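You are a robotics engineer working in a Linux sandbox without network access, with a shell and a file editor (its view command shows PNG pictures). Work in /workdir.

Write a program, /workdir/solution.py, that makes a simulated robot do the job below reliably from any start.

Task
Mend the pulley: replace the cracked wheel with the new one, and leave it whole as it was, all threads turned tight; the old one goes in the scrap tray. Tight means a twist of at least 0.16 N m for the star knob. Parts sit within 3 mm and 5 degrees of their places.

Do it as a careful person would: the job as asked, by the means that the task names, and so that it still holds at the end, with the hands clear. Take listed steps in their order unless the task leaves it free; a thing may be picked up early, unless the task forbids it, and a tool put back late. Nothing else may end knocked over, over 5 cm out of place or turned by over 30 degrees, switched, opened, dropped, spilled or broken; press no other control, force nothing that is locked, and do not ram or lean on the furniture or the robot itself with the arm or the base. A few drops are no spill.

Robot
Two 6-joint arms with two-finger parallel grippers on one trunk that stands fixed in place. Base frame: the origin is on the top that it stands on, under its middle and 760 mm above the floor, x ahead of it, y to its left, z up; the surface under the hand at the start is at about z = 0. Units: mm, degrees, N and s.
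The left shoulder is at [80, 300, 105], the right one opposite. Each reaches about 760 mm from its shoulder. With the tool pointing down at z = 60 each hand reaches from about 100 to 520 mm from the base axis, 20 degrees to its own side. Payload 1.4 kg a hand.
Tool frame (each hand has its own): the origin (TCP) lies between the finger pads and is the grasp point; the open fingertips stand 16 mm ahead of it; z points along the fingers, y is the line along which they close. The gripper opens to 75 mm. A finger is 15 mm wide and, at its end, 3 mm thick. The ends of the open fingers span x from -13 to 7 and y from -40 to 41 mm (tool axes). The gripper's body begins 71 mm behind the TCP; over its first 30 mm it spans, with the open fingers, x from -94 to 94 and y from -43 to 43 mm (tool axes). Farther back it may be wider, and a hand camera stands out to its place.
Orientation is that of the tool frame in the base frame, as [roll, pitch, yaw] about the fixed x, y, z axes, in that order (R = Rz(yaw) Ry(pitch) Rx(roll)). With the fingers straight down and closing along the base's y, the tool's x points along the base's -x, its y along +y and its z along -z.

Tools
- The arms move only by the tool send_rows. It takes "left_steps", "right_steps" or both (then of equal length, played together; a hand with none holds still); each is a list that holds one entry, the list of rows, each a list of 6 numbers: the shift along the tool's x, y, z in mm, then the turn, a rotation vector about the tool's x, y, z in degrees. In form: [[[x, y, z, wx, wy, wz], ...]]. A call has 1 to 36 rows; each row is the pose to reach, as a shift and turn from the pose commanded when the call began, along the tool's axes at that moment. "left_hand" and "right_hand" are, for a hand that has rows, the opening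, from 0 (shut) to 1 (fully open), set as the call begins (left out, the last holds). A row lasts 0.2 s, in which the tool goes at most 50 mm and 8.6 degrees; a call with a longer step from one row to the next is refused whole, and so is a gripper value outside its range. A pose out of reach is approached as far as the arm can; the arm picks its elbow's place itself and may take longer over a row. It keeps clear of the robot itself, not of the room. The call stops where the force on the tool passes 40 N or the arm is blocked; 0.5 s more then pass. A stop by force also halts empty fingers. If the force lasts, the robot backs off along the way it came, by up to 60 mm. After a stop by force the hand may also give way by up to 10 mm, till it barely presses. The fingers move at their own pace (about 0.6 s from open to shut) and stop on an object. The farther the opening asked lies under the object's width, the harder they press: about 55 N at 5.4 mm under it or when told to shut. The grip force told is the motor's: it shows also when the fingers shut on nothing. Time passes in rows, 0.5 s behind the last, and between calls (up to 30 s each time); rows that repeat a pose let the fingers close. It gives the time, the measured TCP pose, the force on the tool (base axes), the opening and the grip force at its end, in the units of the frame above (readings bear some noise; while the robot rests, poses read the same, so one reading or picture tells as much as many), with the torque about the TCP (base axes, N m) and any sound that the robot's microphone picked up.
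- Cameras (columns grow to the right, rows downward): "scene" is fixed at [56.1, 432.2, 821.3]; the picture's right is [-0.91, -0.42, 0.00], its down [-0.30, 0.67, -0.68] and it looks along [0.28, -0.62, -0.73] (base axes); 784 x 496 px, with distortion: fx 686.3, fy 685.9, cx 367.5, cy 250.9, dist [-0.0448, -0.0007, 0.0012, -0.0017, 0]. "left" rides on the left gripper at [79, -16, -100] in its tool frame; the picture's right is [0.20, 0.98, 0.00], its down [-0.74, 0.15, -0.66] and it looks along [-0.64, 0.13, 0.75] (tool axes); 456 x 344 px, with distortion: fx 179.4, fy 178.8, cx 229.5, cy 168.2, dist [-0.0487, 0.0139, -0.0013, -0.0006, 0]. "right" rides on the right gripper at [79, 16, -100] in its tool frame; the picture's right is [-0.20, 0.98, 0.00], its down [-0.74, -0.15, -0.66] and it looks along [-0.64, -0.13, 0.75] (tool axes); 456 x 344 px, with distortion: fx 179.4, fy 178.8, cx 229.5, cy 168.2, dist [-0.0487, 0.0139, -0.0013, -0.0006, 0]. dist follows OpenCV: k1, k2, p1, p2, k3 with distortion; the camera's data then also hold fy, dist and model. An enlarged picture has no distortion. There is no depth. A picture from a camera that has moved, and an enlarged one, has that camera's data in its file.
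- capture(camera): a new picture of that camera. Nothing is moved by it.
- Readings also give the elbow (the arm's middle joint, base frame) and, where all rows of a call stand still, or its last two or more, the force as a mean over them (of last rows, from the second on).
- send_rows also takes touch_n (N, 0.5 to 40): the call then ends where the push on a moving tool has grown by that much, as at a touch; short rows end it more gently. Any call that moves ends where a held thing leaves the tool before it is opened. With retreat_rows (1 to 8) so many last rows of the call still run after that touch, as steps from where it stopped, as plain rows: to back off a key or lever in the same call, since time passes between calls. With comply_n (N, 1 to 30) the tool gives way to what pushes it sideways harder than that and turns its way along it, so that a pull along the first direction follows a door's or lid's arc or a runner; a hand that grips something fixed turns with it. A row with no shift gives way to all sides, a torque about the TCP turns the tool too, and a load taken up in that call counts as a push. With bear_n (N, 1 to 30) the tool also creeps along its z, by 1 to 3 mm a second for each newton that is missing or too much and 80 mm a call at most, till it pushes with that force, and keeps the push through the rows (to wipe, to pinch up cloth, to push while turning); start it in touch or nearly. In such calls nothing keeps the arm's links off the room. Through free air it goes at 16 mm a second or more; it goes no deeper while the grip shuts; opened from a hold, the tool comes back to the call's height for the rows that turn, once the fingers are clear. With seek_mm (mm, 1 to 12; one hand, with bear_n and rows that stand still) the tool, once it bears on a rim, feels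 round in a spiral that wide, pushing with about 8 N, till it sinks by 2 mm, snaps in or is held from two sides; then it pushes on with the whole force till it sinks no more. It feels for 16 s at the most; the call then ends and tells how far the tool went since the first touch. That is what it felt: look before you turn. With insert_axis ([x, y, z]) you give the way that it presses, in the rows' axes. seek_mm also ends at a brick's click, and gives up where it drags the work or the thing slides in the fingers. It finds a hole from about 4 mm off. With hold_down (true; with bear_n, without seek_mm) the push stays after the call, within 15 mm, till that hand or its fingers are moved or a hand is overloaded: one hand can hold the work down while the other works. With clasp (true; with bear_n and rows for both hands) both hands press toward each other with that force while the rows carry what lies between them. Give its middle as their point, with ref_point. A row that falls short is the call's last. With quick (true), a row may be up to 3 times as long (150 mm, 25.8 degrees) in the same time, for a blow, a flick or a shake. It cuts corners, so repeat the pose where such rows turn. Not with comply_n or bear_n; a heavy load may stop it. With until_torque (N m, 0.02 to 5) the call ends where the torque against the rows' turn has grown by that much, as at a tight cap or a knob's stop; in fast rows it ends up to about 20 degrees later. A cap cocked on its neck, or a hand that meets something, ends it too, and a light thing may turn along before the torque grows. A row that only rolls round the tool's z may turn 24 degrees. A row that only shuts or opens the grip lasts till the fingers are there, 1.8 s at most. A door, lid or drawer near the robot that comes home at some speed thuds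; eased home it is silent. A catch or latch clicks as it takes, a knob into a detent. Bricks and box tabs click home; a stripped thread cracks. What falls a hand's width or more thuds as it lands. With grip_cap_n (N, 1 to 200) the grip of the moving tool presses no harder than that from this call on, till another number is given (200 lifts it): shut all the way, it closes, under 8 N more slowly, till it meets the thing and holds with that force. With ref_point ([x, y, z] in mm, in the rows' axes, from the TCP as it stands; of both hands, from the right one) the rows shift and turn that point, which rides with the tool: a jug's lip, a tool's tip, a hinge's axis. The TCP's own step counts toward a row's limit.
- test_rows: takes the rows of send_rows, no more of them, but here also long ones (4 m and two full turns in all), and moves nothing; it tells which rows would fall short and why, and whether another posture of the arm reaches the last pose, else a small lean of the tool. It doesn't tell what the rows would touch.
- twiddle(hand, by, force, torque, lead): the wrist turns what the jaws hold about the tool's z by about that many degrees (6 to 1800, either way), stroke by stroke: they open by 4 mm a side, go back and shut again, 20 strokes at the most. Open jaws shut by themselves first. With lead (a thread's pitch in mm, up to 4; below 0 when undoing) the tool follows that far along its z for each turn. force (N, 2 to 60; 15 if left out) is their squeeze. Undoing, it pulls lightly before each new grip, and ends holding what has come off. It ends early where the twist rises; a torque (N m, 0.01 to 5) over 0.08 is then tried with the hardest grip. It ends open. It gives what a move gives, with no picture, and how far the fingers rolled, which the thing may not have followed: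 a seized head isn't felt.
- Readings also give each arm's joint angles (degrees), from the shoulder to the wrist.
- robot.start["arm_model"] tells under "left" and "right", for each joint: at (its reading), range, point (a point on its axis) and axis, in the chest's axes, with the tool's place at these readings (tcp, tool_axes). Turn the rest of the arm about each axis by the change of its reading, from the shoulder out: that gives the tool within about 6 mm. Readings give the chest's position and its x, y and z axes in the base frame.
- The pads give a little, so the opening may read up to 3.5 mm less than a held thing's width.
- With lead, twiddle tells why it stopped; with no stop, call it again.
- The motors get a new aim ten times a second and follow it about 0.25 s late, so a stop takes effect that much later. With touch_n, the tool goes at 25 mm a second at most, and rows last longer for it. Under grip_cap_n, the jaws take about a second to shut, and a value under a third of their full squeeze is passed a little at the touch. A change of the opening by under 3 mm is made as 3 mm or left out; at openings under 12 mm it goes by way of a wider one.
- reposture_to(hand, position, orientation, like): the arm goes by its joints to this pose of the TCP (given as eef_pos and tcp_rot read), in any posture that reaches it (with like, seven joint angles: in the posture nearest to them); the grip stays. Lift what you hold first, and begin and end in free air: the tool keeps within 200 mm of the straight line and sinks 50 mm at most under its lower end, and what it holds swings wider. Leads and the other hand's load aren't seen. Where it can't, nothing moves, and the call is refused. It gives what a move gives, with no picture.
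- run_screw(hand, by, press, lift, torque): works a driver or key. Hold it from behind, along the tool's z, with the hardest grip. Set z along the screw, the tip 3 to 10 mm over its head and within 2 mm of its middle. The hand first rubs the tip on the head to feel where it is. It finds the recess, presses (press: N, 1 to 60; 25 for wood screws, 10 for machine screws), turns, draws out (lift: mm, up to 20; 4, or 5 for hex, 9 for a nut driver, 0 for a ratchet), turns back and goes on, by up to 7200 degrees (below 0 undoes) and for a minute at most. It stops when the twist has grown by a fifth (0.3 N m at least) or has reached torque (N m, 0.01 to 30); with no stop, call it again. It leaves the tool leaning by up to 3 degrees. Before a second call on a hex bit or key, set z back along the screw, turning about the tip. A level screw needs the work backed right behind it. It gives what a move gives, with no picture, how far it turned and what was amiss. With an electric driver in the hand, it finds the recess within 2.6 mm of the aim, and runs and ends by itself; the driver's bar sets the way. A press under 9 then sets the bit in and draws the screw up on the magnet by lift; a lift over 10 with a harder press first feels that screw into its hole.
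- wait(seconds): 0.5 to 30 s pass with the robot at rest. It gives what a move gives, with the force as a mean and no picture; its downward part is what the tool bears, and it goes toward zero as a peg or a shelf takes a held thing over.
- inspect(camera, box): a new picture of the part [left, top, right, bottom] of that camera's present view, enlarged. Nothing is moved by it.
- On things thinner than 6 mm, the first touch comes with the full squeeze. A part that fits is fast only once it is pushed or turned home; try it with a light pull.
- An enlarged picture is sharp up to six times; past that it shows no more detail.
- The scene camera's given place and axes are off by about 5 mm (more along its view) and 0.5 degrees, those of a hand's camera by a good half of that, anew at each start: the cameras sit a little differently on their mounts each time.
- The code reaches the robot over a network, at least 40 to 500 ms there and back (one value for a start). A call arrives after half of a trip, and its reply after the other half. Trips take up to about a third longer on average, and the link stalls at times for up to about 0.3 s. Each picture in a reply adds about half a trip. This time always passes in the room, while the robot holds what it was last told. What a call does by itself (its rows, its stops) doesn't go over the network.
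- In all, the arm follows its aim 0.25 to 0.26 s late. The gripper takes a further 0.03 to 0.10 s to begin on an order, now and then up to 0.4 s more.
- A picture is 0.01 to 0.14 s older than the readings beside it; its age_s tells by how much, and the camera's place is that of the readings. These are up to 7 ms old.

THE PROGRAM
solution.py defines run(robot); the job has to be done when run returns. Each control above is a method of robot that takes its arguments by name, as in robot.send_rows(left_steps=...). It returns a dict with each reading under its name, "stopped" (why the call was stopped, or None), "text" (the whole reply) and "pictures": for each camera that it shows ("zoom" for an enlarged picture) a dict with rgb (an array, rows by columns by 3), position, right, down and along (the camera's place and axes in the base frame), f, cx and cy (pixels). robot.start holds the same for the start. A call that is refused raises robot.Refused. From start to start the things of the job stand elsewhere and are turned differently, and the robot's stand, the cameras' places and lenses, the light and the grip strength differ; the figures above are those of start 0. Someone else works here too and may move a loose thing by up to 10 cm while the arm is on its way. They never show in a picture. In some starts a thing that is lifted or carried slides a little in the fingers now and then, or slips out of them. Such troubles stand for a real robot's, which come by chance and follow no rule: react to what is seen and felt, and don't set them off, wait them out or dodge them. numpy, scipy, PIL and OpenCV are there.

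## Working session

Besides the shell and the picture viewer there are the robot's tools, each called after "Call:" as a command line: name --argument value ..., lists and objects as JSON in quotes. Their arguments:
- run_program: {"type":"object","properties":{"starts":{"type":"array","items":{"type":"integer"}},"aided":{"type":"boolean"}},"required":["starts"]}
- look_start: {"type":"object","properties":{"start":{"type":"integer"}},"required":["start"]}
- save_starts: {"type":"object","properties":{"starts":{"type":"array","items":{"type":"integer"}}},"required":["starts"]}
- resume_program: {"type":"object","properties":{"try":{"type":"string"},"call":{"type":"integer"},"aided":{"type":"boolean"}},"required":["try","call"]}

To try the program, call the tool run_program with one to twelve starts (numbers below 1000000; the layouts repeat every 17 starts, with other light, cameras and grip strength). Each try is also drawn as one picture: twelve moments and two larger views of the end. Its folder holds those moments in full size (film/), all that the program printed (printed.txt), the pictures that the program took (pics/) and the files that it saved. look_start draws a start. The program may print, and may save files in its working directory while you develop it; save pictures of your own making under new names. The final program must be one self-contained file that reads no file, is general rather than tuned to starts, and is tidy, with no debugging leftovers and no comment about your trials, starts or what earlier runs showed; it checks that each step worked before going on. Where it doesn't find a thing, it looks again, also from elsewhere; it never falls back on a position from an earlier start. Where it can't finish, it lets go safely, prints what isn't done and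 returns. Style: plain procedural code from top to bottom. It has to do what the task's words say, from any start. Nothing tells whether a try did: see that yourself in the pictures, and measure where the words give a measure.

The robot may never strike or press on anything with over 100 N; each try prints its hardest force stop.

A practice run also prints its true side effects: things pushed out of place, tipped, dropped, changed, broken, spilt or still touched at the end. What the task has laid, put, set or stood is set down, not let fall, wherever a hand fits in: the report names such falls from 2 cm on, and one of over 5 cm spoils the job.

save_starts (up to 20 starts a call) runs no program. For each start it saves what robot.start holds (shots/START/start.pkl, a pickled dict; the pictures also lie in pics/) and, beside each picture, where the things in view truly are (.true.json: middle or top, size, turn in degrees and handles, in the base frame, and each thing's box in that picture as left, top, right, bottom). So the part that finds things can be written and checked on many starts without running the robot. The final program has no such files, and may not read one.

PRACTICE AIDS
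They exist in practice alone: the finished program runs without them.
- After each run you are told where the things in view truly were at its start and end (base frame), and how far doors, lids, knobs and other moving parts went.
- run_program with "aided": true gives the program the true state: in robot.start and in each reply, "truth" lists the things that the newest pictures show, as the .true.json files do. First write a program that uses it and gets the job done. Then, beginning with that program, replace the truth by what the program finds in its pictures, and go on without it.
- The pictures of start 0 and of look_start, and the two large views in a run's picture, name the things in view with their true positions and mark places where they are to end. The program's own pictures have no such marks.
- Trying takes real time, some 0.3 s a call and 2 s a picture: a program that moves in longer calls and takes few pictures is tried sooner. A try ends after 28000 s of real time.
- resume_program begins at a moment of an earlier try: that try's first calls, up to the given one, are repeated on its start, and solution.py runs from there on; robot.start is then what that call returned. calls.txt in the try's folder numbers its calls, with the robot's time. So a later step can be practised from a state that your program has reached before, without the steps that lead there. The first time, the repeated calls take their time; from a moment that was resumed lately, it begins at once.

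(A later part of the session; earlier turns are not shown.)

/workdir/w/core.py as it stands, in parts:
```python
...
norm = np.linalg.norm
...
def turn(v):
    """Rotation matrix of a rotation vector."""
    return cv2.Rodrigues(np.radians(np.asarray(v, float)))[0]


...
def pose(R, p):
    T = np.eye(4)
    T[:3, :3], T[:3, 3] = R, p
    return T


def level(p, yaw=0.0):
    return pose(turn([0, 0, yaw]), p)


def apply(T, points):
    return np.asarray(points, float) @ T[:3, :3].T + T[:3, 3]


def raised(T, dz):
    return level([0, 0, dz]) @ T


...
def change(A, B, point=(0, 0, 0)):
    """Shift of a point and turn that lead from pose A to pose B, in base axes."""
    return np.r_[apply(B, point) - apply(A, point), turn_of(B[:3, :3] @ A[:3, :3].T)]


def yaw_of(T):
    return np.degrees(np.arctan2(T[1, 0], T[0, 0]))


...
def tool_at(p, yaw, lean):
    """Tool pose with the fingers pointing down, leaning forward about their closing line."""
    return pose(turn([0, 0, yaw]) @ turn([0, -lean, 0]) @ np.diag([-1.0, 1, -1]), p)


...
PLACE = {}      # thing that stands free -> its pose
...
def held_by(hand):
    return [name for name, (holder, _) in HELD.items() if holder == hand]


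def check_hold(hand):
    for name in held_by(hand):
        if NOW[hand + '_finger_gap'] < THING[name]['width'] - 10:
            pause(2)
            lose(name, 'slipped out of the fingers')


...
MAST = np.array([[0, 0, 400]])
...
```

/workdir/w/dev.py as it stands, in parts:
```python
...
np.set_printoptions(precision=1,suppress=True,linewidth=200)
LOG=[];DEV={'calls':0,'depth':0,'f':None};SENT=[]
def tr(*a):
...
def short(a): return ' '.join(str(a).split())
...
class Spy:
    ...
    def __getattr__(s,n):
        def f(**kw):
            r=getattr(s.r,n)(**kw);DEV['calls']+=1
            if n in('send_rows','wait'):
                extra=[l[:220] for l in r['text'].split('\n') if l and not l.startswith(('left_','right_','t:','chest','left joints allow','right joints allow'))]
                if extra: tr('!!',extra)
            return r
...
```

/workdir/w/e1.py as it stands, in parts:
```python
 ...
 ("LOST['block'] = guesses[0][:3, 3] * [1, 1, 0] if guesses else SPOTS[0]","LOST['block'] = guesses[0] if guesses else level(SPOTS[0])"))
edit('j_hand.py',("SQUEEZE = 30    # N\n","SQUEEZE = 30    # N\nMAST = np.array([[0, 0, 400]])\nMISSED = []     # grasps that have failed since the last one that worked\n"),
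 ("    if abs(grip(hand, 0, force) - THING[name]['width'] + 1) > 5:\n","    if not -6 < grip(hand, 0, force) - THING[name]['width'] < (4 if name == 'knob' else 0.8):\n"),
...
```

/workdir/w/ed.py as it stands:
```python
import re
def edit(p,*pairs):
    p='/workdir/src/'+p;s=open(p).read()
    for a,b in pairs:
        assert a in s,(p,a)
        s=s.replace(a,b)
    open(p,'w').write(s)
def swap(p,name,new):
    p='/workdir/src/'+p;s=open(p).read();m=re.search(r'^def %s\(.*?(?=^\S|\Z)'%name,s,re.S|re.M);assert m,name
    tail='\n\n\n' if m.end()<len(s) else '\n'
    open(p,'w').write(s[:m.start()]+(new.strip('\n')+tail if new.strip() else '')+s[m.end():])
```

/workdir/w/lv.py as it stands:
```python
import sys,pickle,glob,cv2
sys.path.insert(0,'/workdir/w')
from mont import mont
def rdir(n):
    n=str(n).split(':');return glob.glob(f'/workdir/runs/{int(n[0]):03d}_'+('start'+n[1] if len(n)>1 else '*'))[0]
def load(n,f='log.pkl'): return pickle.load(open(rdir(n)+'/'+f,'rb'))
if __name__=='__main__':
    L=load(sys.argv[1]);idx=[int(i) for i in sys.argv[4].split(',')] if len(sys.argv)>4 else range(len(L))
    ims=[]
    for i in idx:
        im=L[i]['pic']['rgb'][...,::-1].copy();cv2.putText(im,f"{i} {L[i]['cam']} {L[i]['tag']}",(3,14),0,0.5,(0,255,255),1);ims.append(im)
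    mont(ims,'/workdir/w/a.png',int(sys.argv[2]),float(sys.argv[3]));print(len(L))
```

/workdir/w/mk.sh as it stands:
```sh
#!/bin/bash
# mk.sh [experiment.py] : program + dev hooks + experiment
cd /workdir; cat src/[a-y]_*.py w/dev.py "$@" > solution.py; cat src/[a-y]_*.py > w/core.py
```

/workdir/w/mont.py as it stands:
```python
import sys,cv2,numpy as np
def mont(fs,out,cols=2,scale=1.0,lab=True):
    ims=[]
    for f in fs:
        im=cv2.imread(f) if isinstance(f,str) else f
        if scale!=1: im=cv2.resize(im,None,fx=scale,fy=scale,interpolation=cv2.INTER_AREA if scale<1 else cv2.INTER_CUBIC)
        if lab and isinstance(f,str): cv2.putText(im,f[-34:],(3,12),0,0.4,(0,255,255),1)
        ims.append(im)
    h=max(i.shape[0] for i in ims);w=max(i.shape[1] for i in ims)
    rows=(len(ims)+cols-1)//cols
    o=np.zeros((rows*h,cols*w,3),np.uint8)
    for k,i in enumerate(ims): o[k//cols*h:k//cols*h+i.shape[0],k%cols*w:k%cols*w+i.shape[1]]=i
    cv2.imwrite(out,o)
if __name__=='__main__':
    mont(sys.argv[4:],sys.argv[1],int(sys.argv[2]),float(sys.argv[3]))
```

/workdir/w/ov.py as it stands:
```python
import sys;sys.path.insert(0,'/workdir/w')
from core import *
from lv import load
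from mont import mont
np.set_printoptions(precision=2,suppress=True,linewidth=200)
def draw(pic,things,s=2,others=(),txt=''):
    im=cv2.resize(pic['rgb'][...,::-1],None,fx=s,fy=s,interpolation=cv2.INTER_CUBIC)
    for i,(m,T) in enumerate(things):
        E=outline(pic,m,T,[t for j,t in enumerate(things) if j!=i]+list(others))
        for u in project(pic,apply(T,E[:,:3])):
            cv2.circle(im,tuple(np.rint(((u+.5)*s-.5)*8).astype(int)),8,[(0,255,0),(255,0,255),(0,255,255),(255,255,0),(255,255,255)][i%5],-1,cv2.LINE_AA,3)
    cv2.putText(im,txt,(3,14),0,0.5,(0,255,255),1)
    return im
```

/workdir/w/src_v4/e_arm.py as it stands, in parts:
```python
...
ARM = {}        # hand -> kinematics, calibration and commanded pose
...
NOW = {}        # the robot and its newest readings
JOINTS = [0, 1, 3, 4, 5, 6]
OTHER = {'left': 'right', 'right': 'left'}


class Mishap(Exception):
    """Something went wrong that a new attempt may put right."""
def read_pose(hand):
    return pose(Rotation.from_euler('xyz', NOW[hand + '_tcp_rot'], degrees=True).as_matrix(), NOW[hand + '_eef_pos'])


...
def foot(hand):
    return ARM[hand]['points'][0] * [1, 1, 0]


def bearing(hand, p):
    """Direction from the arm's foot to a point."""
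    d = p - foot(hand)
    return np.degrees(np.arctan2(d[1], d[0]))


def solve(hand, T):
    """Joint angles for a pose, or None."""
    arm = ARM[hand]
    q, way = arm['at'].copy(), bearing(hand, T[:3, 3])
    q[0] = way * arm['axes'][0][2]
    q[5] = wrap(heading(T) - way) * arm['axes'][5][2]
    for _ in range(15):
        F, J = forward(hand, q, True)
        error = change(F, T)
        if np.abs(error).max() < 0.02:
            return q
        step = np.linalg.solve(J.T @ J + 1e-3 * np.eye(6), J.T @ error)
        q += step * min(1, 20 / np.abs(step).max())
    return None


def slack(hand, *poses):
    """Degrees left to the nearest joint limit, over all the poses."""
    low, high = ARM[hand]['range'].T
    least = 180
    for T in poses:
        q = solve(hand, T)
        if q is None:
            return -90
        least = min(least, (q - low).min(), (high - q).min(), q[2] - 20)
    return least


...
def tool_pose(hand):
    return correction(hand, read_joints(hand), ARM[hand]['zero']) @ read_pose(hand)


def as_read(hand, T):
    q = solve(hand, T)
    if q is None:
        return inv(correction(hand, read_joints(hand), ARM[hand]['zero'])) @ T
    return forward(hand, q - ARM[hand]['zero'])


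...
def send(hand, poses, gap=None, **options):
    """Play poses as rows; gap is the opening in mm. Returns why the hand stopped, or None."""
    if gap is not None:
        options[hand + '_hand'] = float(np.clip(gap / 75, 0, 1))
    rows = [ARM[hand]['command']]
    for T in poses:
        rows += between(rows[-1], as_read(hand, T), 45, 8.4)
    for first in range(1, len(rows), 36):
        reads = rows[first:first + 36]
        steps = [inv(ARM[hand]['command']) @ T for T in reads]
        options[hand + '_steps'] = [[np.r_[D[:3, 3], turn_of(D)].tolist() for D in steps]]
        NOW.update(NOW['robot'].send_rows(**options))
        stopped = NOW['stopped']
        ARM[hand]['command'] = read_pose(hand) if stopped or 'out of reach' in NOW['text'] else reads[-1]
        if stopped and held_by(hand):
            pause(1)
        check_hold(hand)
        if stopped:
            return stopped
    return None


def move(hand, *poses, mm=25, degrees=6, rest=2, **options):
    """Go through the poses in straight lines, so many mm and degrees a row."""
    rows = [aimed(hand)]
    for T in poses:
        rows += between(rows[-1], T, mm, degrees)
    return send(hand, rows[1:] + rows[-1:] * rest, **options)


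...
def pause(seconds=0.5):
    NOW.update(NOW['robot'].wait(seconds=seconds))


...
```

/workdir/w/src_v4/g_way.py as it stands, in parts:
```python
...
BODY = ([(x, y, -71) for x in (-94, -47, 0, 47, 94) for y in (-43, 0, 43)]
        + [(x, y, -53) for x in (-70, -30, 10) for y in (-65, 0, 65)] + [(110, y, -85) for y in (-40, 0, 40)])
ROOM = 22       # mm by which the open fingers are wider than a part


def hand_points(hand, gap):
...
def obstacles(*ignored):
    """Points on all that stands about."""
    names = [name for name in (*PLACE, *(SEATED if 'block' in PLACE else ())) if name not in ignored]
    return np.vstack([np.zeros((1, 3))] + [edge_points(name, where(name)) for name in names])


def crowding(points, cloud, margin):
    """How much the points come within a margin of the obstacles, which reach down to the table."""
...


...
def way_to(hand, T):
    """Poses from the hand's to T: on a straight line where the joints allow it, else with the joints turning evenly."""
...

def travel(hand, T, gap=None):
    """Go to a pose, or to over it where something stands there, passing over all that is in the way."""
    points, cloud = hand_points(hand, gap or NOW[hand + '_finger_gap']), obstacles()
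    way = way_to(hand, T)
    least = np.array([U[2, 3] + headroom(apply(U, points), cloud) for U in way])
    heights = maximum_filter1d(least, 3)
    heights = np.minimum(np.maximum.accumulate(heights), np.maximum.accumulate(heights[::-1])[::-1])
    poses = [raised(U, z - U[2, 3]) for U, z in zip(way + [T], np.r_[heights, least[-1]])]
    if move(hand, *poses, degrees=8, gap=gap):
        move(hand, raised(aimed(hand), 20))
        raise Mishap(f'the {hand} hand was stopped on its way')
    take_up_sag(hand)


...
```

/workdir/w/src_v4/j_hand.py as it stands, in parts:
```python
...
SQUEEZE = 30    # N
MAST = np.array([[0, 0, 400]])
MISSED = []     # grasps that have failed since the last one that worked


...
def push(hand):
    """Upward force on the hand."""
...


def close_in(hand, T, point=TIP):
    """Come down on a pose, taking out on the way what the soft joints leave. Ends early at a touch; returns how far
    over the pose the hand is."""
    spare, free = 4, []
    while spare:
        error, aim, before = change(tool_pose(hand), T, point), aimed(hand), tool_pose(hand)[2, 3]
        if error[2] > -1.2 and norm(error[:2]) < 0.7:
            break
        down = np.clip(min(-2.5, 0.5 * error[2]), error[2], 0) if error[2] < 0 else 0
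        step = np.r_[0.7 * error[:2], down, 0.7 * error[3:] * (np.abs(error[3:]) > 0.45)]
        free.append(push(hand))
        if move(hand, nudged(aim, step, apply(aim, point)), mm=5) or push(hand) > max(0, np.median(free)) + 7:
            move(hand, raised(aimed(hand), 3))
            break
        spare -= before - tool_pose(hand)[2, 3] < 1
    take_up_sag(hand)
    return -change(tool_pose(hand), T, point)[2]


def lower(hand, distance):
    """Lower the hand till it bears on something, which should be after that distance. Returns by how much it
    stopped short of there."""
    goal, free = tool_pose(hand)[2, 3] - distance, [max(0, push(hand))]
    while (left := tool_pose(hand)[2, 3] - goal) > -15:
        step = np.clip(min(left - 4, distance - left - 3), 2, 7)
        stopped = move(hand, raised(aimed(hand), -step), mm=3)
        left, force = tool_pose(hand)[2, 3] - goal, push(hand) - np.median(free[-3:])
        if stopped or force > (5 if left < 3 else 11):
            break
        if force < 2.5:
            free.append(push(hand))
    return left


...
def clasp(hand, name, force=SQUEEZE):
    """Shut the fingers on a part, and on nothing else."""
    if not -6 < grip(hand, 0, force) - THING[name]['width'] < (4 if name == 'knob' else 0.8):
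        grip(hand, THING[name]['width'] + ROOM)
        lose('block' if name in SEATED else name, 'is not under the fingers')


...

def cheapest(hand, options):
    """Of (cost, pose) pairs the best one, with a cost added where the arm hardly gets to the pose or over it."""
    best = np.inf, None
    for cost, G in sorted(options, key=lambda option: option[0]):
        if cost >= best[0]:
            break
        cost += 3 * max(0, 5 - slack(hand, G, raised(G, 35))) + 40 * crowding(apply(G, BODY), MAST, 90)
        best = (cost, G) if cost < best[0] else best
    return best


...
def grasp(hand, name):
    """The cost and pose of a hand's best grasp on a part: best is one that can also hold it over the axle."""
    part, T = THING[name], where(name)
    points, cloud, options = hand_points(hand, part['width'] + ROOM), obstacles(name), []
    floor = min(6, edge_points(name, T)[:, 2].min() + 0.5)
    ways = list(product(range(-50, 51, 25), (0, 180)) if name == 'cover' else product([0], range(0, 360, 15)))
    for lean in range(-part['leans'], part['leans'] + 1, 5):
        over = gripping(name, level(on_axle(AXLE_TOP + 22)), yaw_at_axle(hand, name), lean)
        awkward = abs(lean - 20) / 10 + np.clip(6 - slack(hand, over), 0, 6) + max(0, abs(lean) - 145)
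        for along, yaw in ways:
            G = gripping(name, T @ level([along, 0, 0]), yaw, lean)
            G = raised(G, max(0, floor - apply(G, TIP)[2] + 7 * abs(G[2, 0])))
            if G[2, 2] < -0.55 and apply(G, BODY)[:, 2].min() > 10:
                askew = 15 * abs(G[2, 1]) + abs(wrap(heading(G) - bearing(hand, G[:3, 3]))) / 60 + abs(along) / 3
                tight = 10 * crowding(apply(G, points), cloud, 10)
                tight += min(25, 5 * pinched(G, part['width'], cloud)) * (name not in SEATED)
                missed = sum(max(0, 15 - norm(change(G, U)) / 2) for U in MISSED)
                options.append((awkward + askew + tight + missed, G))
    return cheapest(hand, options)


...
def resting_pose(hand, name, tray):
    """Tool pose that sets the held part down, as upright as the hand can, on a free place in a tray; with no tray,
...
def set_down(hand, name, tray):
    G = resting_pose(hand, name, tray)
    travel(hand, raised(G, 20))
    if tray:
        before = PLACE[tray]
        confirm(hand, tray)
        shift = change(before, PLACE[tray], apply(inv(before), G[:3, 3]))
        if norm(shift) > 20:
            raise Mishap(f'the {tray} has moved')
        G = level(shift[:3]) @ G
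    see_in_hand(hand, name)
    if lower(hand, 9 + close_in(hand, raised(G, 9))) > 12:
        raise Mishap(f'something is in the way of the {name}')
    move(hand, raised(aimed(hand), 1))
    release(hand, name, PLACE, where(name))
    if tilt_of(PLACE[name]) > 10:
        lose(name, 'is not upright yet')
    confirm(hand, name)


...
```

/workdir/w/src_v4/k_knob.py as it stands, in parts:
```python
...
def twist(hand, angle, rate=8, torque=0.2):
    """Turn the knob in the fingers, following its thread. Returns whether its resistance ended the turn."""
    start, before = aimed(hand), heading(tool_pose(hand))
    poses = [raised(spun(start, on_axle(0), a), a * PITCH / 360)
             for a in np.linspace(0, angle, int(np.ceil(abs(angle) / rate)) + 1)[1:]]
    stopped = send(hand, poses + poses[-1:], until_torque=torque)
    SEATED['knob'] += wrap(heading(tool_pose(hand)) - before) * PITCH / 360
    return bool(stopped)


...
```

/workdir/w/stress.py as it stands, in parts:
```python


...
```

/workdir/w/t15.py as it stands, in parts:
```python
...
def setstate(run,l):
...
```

```bash
cd /workdir/w; cat > fix5.py <<'E'
from ed import *
swap('e_arm.py','forward','''
def chain(hand, q):
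    """Tool pose at these joint angles, with each joint's axis and a point on it."""
    arm, T, axes, points = ARM[hand], np.eye(4), [], []
    for axis, point, angle in zip(arm['axes'], arm['points'], q - arm['at']):
        axes.append(T[:3, :3] @ axis)
        points.append(apply(T, point))
        R = turn(axis * angle)
        T = T @ pose(R, point - R @ point)
    return T @ arm['tool'], np.array(axes), np.array(points)


def forward(hand, q):
    return chain(hand, q)[0]
''')
edit('e_arm.py',
('''        F, J = forward(hand, q, True)
        error = change(F, T)
        if np.abs(error).max() < 0.02:
            return q
''','''        F, axes, points = chain(hand, q)
        error = change(F, T)
        if np.abs(error).max() < 0.02:
            return q
        J = np.vstack([np.radians(np.cross(axes, F[:3, 3] - points)).T, axes.T])
'''),
('''    low, high = ARM[hand]['range'].T
    least = 180
''','''    low, high = ARM[hand]['range'].T + ARM[hand]['zero']
    least = 180
'''),
('''def as_read(hand, T):
    q = solve(hand, T)
''','''def as_read(hand, T):
    """The pose to ask for so as to get to T, or as near to it as the joints' limits allow."""
    q, (low, high) = solve(hand, T), ARM[hand]['range'].T
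'''),
('''    return forward(hand, q - ARM[hand]['zero'])
''','''    return forward(hand, np.clip(q - ARM[hand]['zero'], low + 0.7, high - 0.7))
'''),
('''Returns why the hand stopped, or None."""''','''Returns whether the hand got to their end."""'''),
('''        stopped = NOW['stopped']
        ARM[hand]['command'] = read_pose(hand) if stopped or 'out of reach' in NOW['text'] else reads[-1]
        if stopped and held_by(hand):
            pause(1)
        check_hold(hand)
        if stopped:
            return stopped
    return None
''','''        stopped = NOW['stopped'] or 'out of reach' in NOW['text']
        ARM[hand]['command'] = read_pose(hand) if stopped else reads[-1]
        if stopped and held_by(hand):
            pause(1)
        check_hold(hand)
        if stopped:
            return True
    return False
'''),
('''Returns whether the hand got to their end."""''','''Returns whether the hand stopped short."""'''),
)
E
python3 fix5.py; sed -n '/^def send/,/^def picture/p' ../src/e_arm.py; grep -h -o "stopped in row.*" ../runs/01[4-9]_*/trace.txt | sed 's/row [0-9]*//; s/[0-9.]\+/N/g' | cut -c1-150 | sort | uniq -c | sort -rn | head; grep -h -o "out of reach.*" ../runs/01[4-9]_*/trace.txt | sed 's/row [0-9]*//g; s/; short.*//' | cut -c1-150 | sort | uniq -c | sort -rn | head
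```

```text
def send(hand, poses, gap=None, **options):
    """Play poses as rows; gap is the opening in mm. Returns whether the hand stopped short."""
    if gap is not None:
        options[hand + '_hand'] = float(np.clip(gap / 75, 0, 1))
    rows = [ARM[hand]['command']]
    for T in poses:
        rows += between(rows[-1], as_read(hand, T), 45, 8.4)
    for first in range(1, len(rows), 36):
        reads = rows[first:first + 36]
        steps = [inv(ARM[hand]['command']) @ T for T in reads]
        options[hand + '_steps'] = [[np.r_[D[:3, 3], turn_of(D)].tolist() for D in steps]]
        NOW.update(NOW['robot'].send_rows(**options))
        stopped = NOW['stopped'] or 'out of reach' in NOW['text']
        ARM[hand]['command'] = read_pose(hand) if stopped else reads[-1]
        if stopped and held_by(hand):
            pause(1)
        check_hold(hand)
        if stopped:
            return True
    return False


def move(hand, *poses, mm=25, degrees=6, rest=2, **options):
    """Go through the poses in straight lines, so many mm and degrees a row."""
    rows = [aimed(hand)]
    for T in poses:
        rows += between(rows[-1], T, mm, degrees)
    return send(hand, rows[1:] + rows[-1:] * rest, **options)


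def grip(hand, gap, force=200):
    send(hand, [aimed(hand)] * 3, gap=gap, grip_cap_n=force)
    return NOW[hand + '_finger_gap']


def pause(seconds=0.5):
    NOW.update(NOW['robot'].wait(seconds=seconds))


def picture(camera, point, radius):
     26 stopped in  (left hand): the torque grew by the amount asked; the commanded pose is now the measured one']
      8 stopped in  (left hand): the held thing left the tool; the commanded pose is now the measured one']
      2 stopped in  (left hand): the force on the tool passed its limit at N N (the readings are from after the stop); the commanded pose is now the measured 
      1 stopped in  (left hand): the arm was blocked (forearm on something outside); the commanded pose is now the measured one']
    554 out of reach, approached as far as the arm can:  (: the arm would meet the robot's body
     86 out of reach, approached as far as the arm can:  (: joint 4 at its end (1 is at the shoulder)
     20 out of reach, approached as far as the arm can:  (: the arm can't take that pose from this posture
      5 out of reach, approached as far as the arm can:  (: joint 6 at its end (1 is at the shoulder)
      3 out of reach, approached as far as the arm can:  (: the arm would meet the other arm
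```

```bash
cd /workdir/w; cat > fix6.py <<'E'
from ed import *
edit('e_arm.py',
('''Returns whether the hand stopped short."""''','''Returns why the hand stopped, or None."""'''),
('''        stopped = NOW['stopped'] or 'out of reach' in NOW['text']
''','''        stopped = NOW['stopped'] or (FELL_SHORT if FELL_SHORT in NOW['text'] else None)
'''),
('''        if stopped:
            return True
    return False
''','''        if stopped:
            return stopped
    return None
'''),
('''OTHER = {'left': 'right', 'right': 'left'}
''','''OTHER = {'left': 'right', 'right': 'left'}
FELL_SHORT = 'out of reach'
'''))
edit('g_way.py',
('''def travel(hand, T, gap=None):''','''def round_foot(hand, T, points):
    """A pose shifted outward till the hand's points keep clear of the arm's foot."""
    d = apply(T, points) - foot(hand)
    distance = norm(d[d[:, 2] < 190, :2], axis=1).min(initial=FOOT)
    return level(turn([0, 0, bearing(hand, T[:3, 3])]) @ [FOOT - distance, 0, 0]) @ T


def travel(hand, T, gap=None):'''),
('''    way = way_to(hand, T)
    least''','''    way = way_to(hand, T)
    way[1:-1] = [round_foot(hand, U, points) for U in way[1:-1]]
    least'''),
('''    if move(hand, *poses, degrees=8, gap=gap):
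''','''    if move(hand, *poses, degrees=8, gap=gap) not in (None, FELL_SHORT):
'''),
('''ROOM = 22       # mm by which the open fingers are wider than a part
''','''ROOM = 22       # mm by which the open fingers are wider than a part
FOOT = 75       # mm that a hand keeps from the middle of its arm's foot
'''))
edit('j_hand.py',
('''MAST = np.array([[0, 0, 400]])
MISSED = []     # grasps that have failed since the last one that worked
''','''MISSED = []     # poses at which taking or setting down has failed since it last worked
'''),
('''    spare, free = 4, []
''','''    error, spare, free = change(tool_pose(hand), T, point), 4, []
    if norm(error[:2]) > 40 or norm(error[3:]) > 30:
        raise Mishap(f'the {hand} hand did not get to its place')
'''),
('''    goal, free = tool_pose(hand)[2, 3] - distance, [max(0, push(hand))]
    while (left := tool_pose(hand)[2, 3] - goal) > -15:
''','''    goal, left, free = tool_pose(hand)[2, 3] - distance, distance, [max(0, push(hand))]
    for _ in range(int(distance / 2) + 14):
'''),
('''        if stopped or force > (5 if left < 3 else 11):''','''        if stopped or left < -15 or force > (5 if left < 3 else 11):'''),
('''(4 if name == 'knob' else 0.8)''','''(7 if name == 'knob' else 0.8)'''),
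('''/ 60 + abs(along) / 3''','''/ 60 + abs(along) / 2'''),
('''                missed = sum(max(0, 15 - norm(change(G, U)) / 2) for U in MISSED)
                options.append((awkward + askew + tight + missed, G))
    return cheapest(hand, options)''','''                options.append((awkward + askew + tight, G))
    return cheapest(hand, options)'''),
('''    G = resting_pose(hand, name, tray)
    travel''','''    G = resting_pose(hand, name, tray)
    MISSED.append(G)
    travel'''),
('''        raise Mishap(f'something is in the way of the {name}')
''','''        raise Mishap(f'something is in the way of the {name}')
    MISSED.clear()
'''))
swap('j_hand.py','cheapest','''
def hardship(hand, G):
    """Cost of a pose that the arm hardly gets to, that brings it close to the trunk, its foot or the things, or that
    has just failed."""
    q, robot = solve(hand, G), np.array([[0, 0, 400], foot(hand) + [0, 0, 150]])
    if q is None:
        return 500
    return (3 * max(0, 5 - slack(hand, G, raised(G, 35))) + 100 * crowding(apply(G, BODY), robot, FOOT)
            + 100 * crowding(chain(hand, q)[2][3:], obstacles(), 55)
            + sum(max(0, 15 - norm(change(G, U)) / 2) for U in MISSED))


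def cheapest(hand, options):
    """Of (cost, pose) pairs the best one, with the arm's hardship added to the cost."""
    best = np.inf, None
    for cost, G in sorted(options, key=lambda option: option[0]):
        if cost >= best[0]:
            break
        cost += hardship(hand, G)
        best = (cost, G) if cost < best[0] else best
    return best
''')
edit('k_knob.py',('''    return bool(stopped)''','''    return stopped not in (None, FELL_SHORT)'''))
E
python3 fix6.py; ./mk.sh; cd /workdir/w; cat t21.py; (time python3 t14.py) > t14.out 2>&1 &
sleep 5; echo
```

```text
# offline: grasp plans at logged states, with repeated misses.  t21.py RUN:start/name/idx
from ov import *
import core,time
from t15 import setstate
np.set_printoptions(precision=0)
def untool(T):
    y,l,s=Rotation.from_matrix(T[:3,:3]@np.diag([-1.,1,-1])).as_euler('ZYX',degrees=True)
    return np.r_[T[:3,3],y,-l,s]
for arg in sys.argv[1:]:
    run,name,i=arg.split('/');l=load(run)[int(i)];setstate(run,l);MISSED.clear()
    print(run,name,where(name)[:3,3],round(yaw_of(where(name))),round(tilt_of(where(name))))
    for k in range(3):
        t0=time.time();h='left';c,G=grasp(h,name)
        if c>30 and (o:=grasp('right',name))[0]<c-15: h,(c,G)='right',o
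        cl=obstacles(name);w=THING[name]['width']
        print(f"   {h} {c:.1f} {untool(G)} crowd {10*crowding(apply(G,hand_points(h,w+ROOM)),cl,10):.1f} pinch {pinched(G,w,cl)} mast {40*crowding(apply(G,BODY),MAST,90):.1f} along {(inv(where(name))@G)[0,3]:.0f}",round(time.time()-t0,1))
        MISSED.append(G)
```

```bash
cd /workdir; for d in runs/015_* runs/019_*; do echo $d $(tail -1 $d/printed.txt); done; python3 -m pyflakes w/core.py; python3 -m pycodestyle --max-line-length=125 w/core.py | head
```

```text
runs/015_start103 wall 3183 t 1119.0 calls 566
runs/015_start104 wall 3179 t 1109.0 calls 556
runs/015_start105 wall 3368 t 1190.5 calls 537
runs/015_start106 wall 3182 t 1181.3 calls 571
runs/015_start107 wall 3176 t 1094.8 calls 551
runs/015_start108 wall 2959 t 1074.2 calls 554
runs/015_start109 wall 3087 t 1130.7 calls 551
runs/015_start110 wall 3335 t 1268.0 calls 602
runs/015_start111 wall 3037 t 1083.9 calls 547
runs/015_start112 wall 2997 t 1084.4 calls 572
runs/015_start113 wall 1582 t 572.5 calls 268
runs/015_start114 wall 3191 t 1188.5 calls 576
runs/019_start115 wall 4177 t 1965.3 calls 924
runs/019_start116 wall 3796 t 1755.4 calls 857
runs/019_start119 wall 3480 t 1478.0 calls 780
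runs/019_start121 wall 4294 t 2049.9 calls 888
runs/019_start122 wall 1294 t 475.4 calls 199
runs/019_start123 wall 3832 t 1746.0 calls 803
runs/019_start124 wall 3913 t 1867.6 calls 785
runs/019_start125 wall 1660 t 716.7 calls 261
runs/019_start126 Stopped: row 1 steps farther than a row can; nothing moved. Not done: fit the cover; set the knob on; turn the knob tight; check the scrap tray.
python3.13: No module named pyflakes
python3.13: No module named pycodestyle
```

```bash
cd /workdir/w; python3 - <<'E'
s=open('dev.py').read()
s=s.replace("            r=getattr(s.r,n)(**kw);DEV['calls']+=1\n","            if DEV['calls']>1500 or time.time()-DEV['t0']>5400: raise OverflowError('watchdog')\n            r=getattr(s.r,n)(**kw);DEV['calls']+=1\n")
s=s.replace("DEV={'calls':0,","DEV={'t0':time.time(),'calls':0,")
open('dev.py','w').write(s)
s=open('t21.py').read()
s=s.replace("mast {40*crowding(apply(G,BODY),MAST,90):.1f}","hard {hardship(h,G):.1f}")
open('t21.py','w').write(s)
E
python3 t21.py 019:124/knob/38; sleep 400; cat t14.out
```

```text
Traceback (most recent call last):
  File "/workdir/w/t21.py", line 11, in <module>
    print(run,name,where(name)[:3,3],round(yaw_of(where(name))),round(tilt_of(where(name))))
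                   ~~~~~^^^^^^
  File "/workdir/w/core.py", line 595, in where
    return PLACE[name]
           ~~~~~^^^^^^
KeyError: 'knob'
```

```bash
cd /workdir/w; python3 t21.py 019:124/knob/39; sleep 60; cat t14.out
```

```text
019:124 knob [141. 217.  30.] -126 180
   left 18.6 [141. 213.  21. -81. -40.   0.] crowd 0.0 pinch 0 hard 0.0 along 3 3.6
   left 20.1 [ 138.  213.   21. -125.  -40.    0.] crowd 0.0 pinch 0 hard 0.7 along 4 3.6
   left 20.2 [144. 215.  21. -21. -35.  -0.] crowd 0.0 pinch 0 hard 1.2 along -1 3.9
```

```bash
cd /workdir/w; python3 - <<'E'
from ov import *
from t15 import setstate
import pickle
np.set_printoptions(precision=0)
l=load('019:124')[43];setstate('019:124',l)
print(yaw_of(PLACE['block']))
for z in (68,55,46,19):
    T=tool_at([141,218,z],-37.6,-37);q=solve('left',T);P=chain('left',q)[2][3:];c=obstacles()
    d=P[:,None]-c;D=norm(d,axis=2);print(z,P.tolist().__repr__()[:0],P[1],D.min(1),c[D.argmin(1)][1],hardship('left',T))
E
cat t14.out; grep -n 'send_rows' ../runs/019_start124/calls.txt | sed -n '120,122p' | cut -c1-200
```

```text
-121.92198096875906
68  [272. 115. 151.] [151.  73.  97.] [282.  99.  80.] 22.169847210746283
55  [272. 115. 138.] [138.  60.  89.] [282.  99.  80.] 13.1485227222271
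46  [272. 115. 129.] [129.  52.  83.] [282.  99.  80.] 7.177477176844781
19  [272. 115. 102.] [103.  28.  73.] [282.  99.  80.] 23.22350649773287
159:159 466.8 s send_rows
161:161 472.8 s send_rows
162:162 477.3 s send_rows
```

```bash
cd /workdir/w; python3 - <<'E'
from ed import *
edit('j_hand.py',("100 * crowding(chain(hand, q)[2][3:], obstacles(), 55)","200 * crowding(chain(hand, q)[2][3:5], obstacles(), 70)"))
E
./mk.sh; python3 t21.py 019:124/knob/39; sleep 100; cat t14.out
```

```text
019:124 knob [141. 217.  30.] -126 180
   left 20.0 [141. 213.  21. -81. -40.   0.] crowd 0.0 pinch 0 hard 1.4 along 3 3.5
   left 20.1 [ 138.  213.   21. -125.  -40.    0.] crowd 0.0 pinch 0 hard 0.7 along 4 4.1
   left 20.6 [145. 216.  21.  -6. -40.  -1.] crowd 1.5 pinch 0 hard 0.3 along -2 3.8
0 (20, 60) | kno c0 y60 l20 s5[  0. -20.] | cov c1 y-33 l20 s19[   0. -100.] | spa c0 y-3 l20 s22[60. 20.] | old c0 y-3 l20 s17[ 0. -0.] | new c0 y-1 l20 s15 | spa c0 y5 l20 s23 | cov c1 y-64 l20 s20 | kno c0 y-28 l20 s19 29.0
1 (20, 60) | kno c0 y60 l20 s5[  0. -20.] | cov c0 y-3 l20 s29[   0. -100.] | spa c0 y-4 l20 s22[60. 20.] | old c0 y4 l20 s17[-0.  0.] | new c0 y2 l20 s17 | spa c0 y5 l20 s29 | cov c1 y-60 l20 s29 | kno c0 y-29 l20 s26 26.7
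2 (20, 60) | kno c0 y60 l20 s5[  0. -20.] | cov c1 y-61 l20 s15[   0. -100.] | spa c0 y-1 l20 s22[60. 20.] | old c0 y4 l20 s17[-0.  0.] | new c0 y0 l20 s17 | spa c0 y5 l20 s29 | cov c1 y-58 l20 s15 | kno c0 y-26 l20 s15 26.7
3 (20, 60) | kno c0 y60 l20 s5[  0. -20.] | cov c0 y-25 l20 s21[   0. -100.] | spa c0 y5 l20 s21[60. 20.] | old c0 y5 l20 s17[0. 0.] | new c0 y-3 l20 s17 | spa c0 y5 l20 s29 | cov c2 y-62 l10 s16 | kno c1 y-35 l20 s15 30.4
4 (25, 60) | kno c0 y60 l25 s5[  0. -20.] | cov c1 y-57 l20 s5[   0. -100.] | spa c0 y3 l20 s20[60. 20.] | old c0 y6 l20 s17[0. 0.] | new c0 y7 l20 s11 | spa c0 y5 l20 s20 | cov c1 y-50 l20 s5 | kno c0 y-22 l20 s5 29.2
5 (20, 60) | kno c0 y60 l20 s5[  0. -20.] | cov c1 y-69 l20 s15[   0. -100.] | spa c0 y6 l20 s21[60. 20.] | old c0 y-2 l20 s17[0. 0.] | new c0 y-4 l20 s17 | spa c0 y5 l20 s30 | cov c1 y-71 l20 s16 | kno c1 y-34 l20 s15 26.8
6 (20, 60) | kno c0 y60 l20 s5[ -0. -20.] | cov c1 y-58 l20 s19[  -0. -100.] | spa c0 y2 l20 s23[60. 20.] | old c0 y1 l20 s17[0. 0.] | new c0 y2 l20 s17 | spa c0 y5 l20 s30 | cov c1 y-57 l20 s20 | kno c0 y-23 l20 s19 26.5
7 (20, 60) | kno c0 y60 l20 s5[ -0. -20.] | cov c0 y-16 l20 s22[   0. -100.] | spa c0 y-1 l20 s23[60. 20.] | old c0 y5 l20 s17[0. 0.] | new c0 y4 l20 s17 | spa c0 y5 l20 s30 | cov c1 y-53 l20 s23 | kno c0 y-26 l20 s28 31.7
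8 (20, 60) | kno c0 y60 l20 s5[  0. -20.] | cov c1 y-50 l20 s17[  -0. -100.] | spa c0 y-4 l20 s23[60. 20.] | old c0 y7 l20 s17[0. 0.] | new c0 y-0 l20 s17 | spa c0 y5 l20 s26 | cov c1 y-57 l20 s17 | kno c0 y-29 l20 s17 33.6
9 (20, 60) | kno c0 y60 l20 s5[  0. -20.] | cov c1 y-32 l20 s20[   0. -100.] | spa c0 y-2 l20 s21[60. 20.] | old c0 y-2 l20 s17[0. 0.] | new c0 y6 l20 s17 | spa c0 y-5 l20 s30 | cov c1 y-81 l20 s21 | kno c1 y-42 l20 s27 31.6
10 (25, 60) | kno c0 y60 l25 s5[  0. -20.] | cov c1 y-45 l20 s11[   0. -100.] | spa c0 y-0 l20 s20[60. 20.] | old c0 y3 l20 s17[-0.  0.] | new c0 y7 l20 s11 | spa c0 y5 l20 s20 | cov c1 y-49 l20 s11 | kno c0 y-10 l20 s11 29.3
11 (20, 60) | kno c0 y60 l20 s5[  0. -20.] | cov c1 y-39 l20 s20[   0. -100.] | spa c0 y6 l20 s22[-60.  20.] | old c0 y5 l20 s17[0. 0.] | new c0 y0 l20 s17 | spa c0 y5 l20 s26 | cov c2 y-90 l20 s21 | kno c1 y-44 l20 s20 35.7
12 (25, 60) | kno c0 y60 l25 s5[  0. -20.] | cov c1 y-39 l20 s15[   0. -100.] | spa c0 y7 l20 s21[60. 20.] | old c0 y-5 l20 s17[-0.  0.] | new c0 y-5 l20 s12 | spa c0 y5 l20 s21 | cov c1 y-71 l20 s16 | kno c1 y-33 l20 s15 33.6
13 (20, 60) | kno c0 y60 l20 s5[ -0. -20.] | cov c0 y-16 l20 s25[  -0. -100.] | spa c0 y-1 l20 s22[60. 20.] | old c0 y-5 l20 s17[-0.  0.] | new c0 y-7 l20 s17 | spa c0 y-5 l20 s29 | cov c1 y-76 l20 s25 | kno c1 y-41 l20 s27 32.8
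14 (20, 60) | kno c0 y60 l20 s5[  0. -20.] | cov c0 y-30 l20 s18[   0. -100.] | spa c0 y0 l20 s17[60. 20.] | old c0 y6 l20 s17[0. 0.] | new c0 y6 l20 s17 | spa c0 y-5 l20 s30 | cov c3 y-77 l20 s18 | kno c1 y-40 l20 s27 35.8
15 (20, 60) | kno c0 y60 l20 s5[  0. -20.] | cov c1 y-57 l20 s18[   0. -100.] | spa c0 y3 l20 s20[-60.  20.] | old c0 y6 l20 s17[-0.  0.] | new c0 y3 l20 s17 | spa c0 y5 l20 s29 | cov c1 y-86 l20 s19 | kno c1 y-37 l20 s18 42.3
16 (20, 60) | kno c0 y60 l20 s5[  0. -20.] | cov c0 y-18 l20 s23[   0. -100.] | spa c0 y-3 l20 s29[-60.  20.] | old c0 y-0 l20 s17[0. 0.] | new c0 y-3 l20 s15 | spa c1 y-25 l20 s29 | cov c1 y-37 l20 s28 | kno c0 y-13 l20 s26 42.3

real	9m5.349s
user	7m18.882s
sys	0m35.708s
```

```bash
cd /workdir; w/mk.sh w/stress.py; rm -rf w/src_v5; cp -r src w/src_v5; python3 -c "import ast;ast.parse(open('solution.py').read())"
```

```text
(no output)
```

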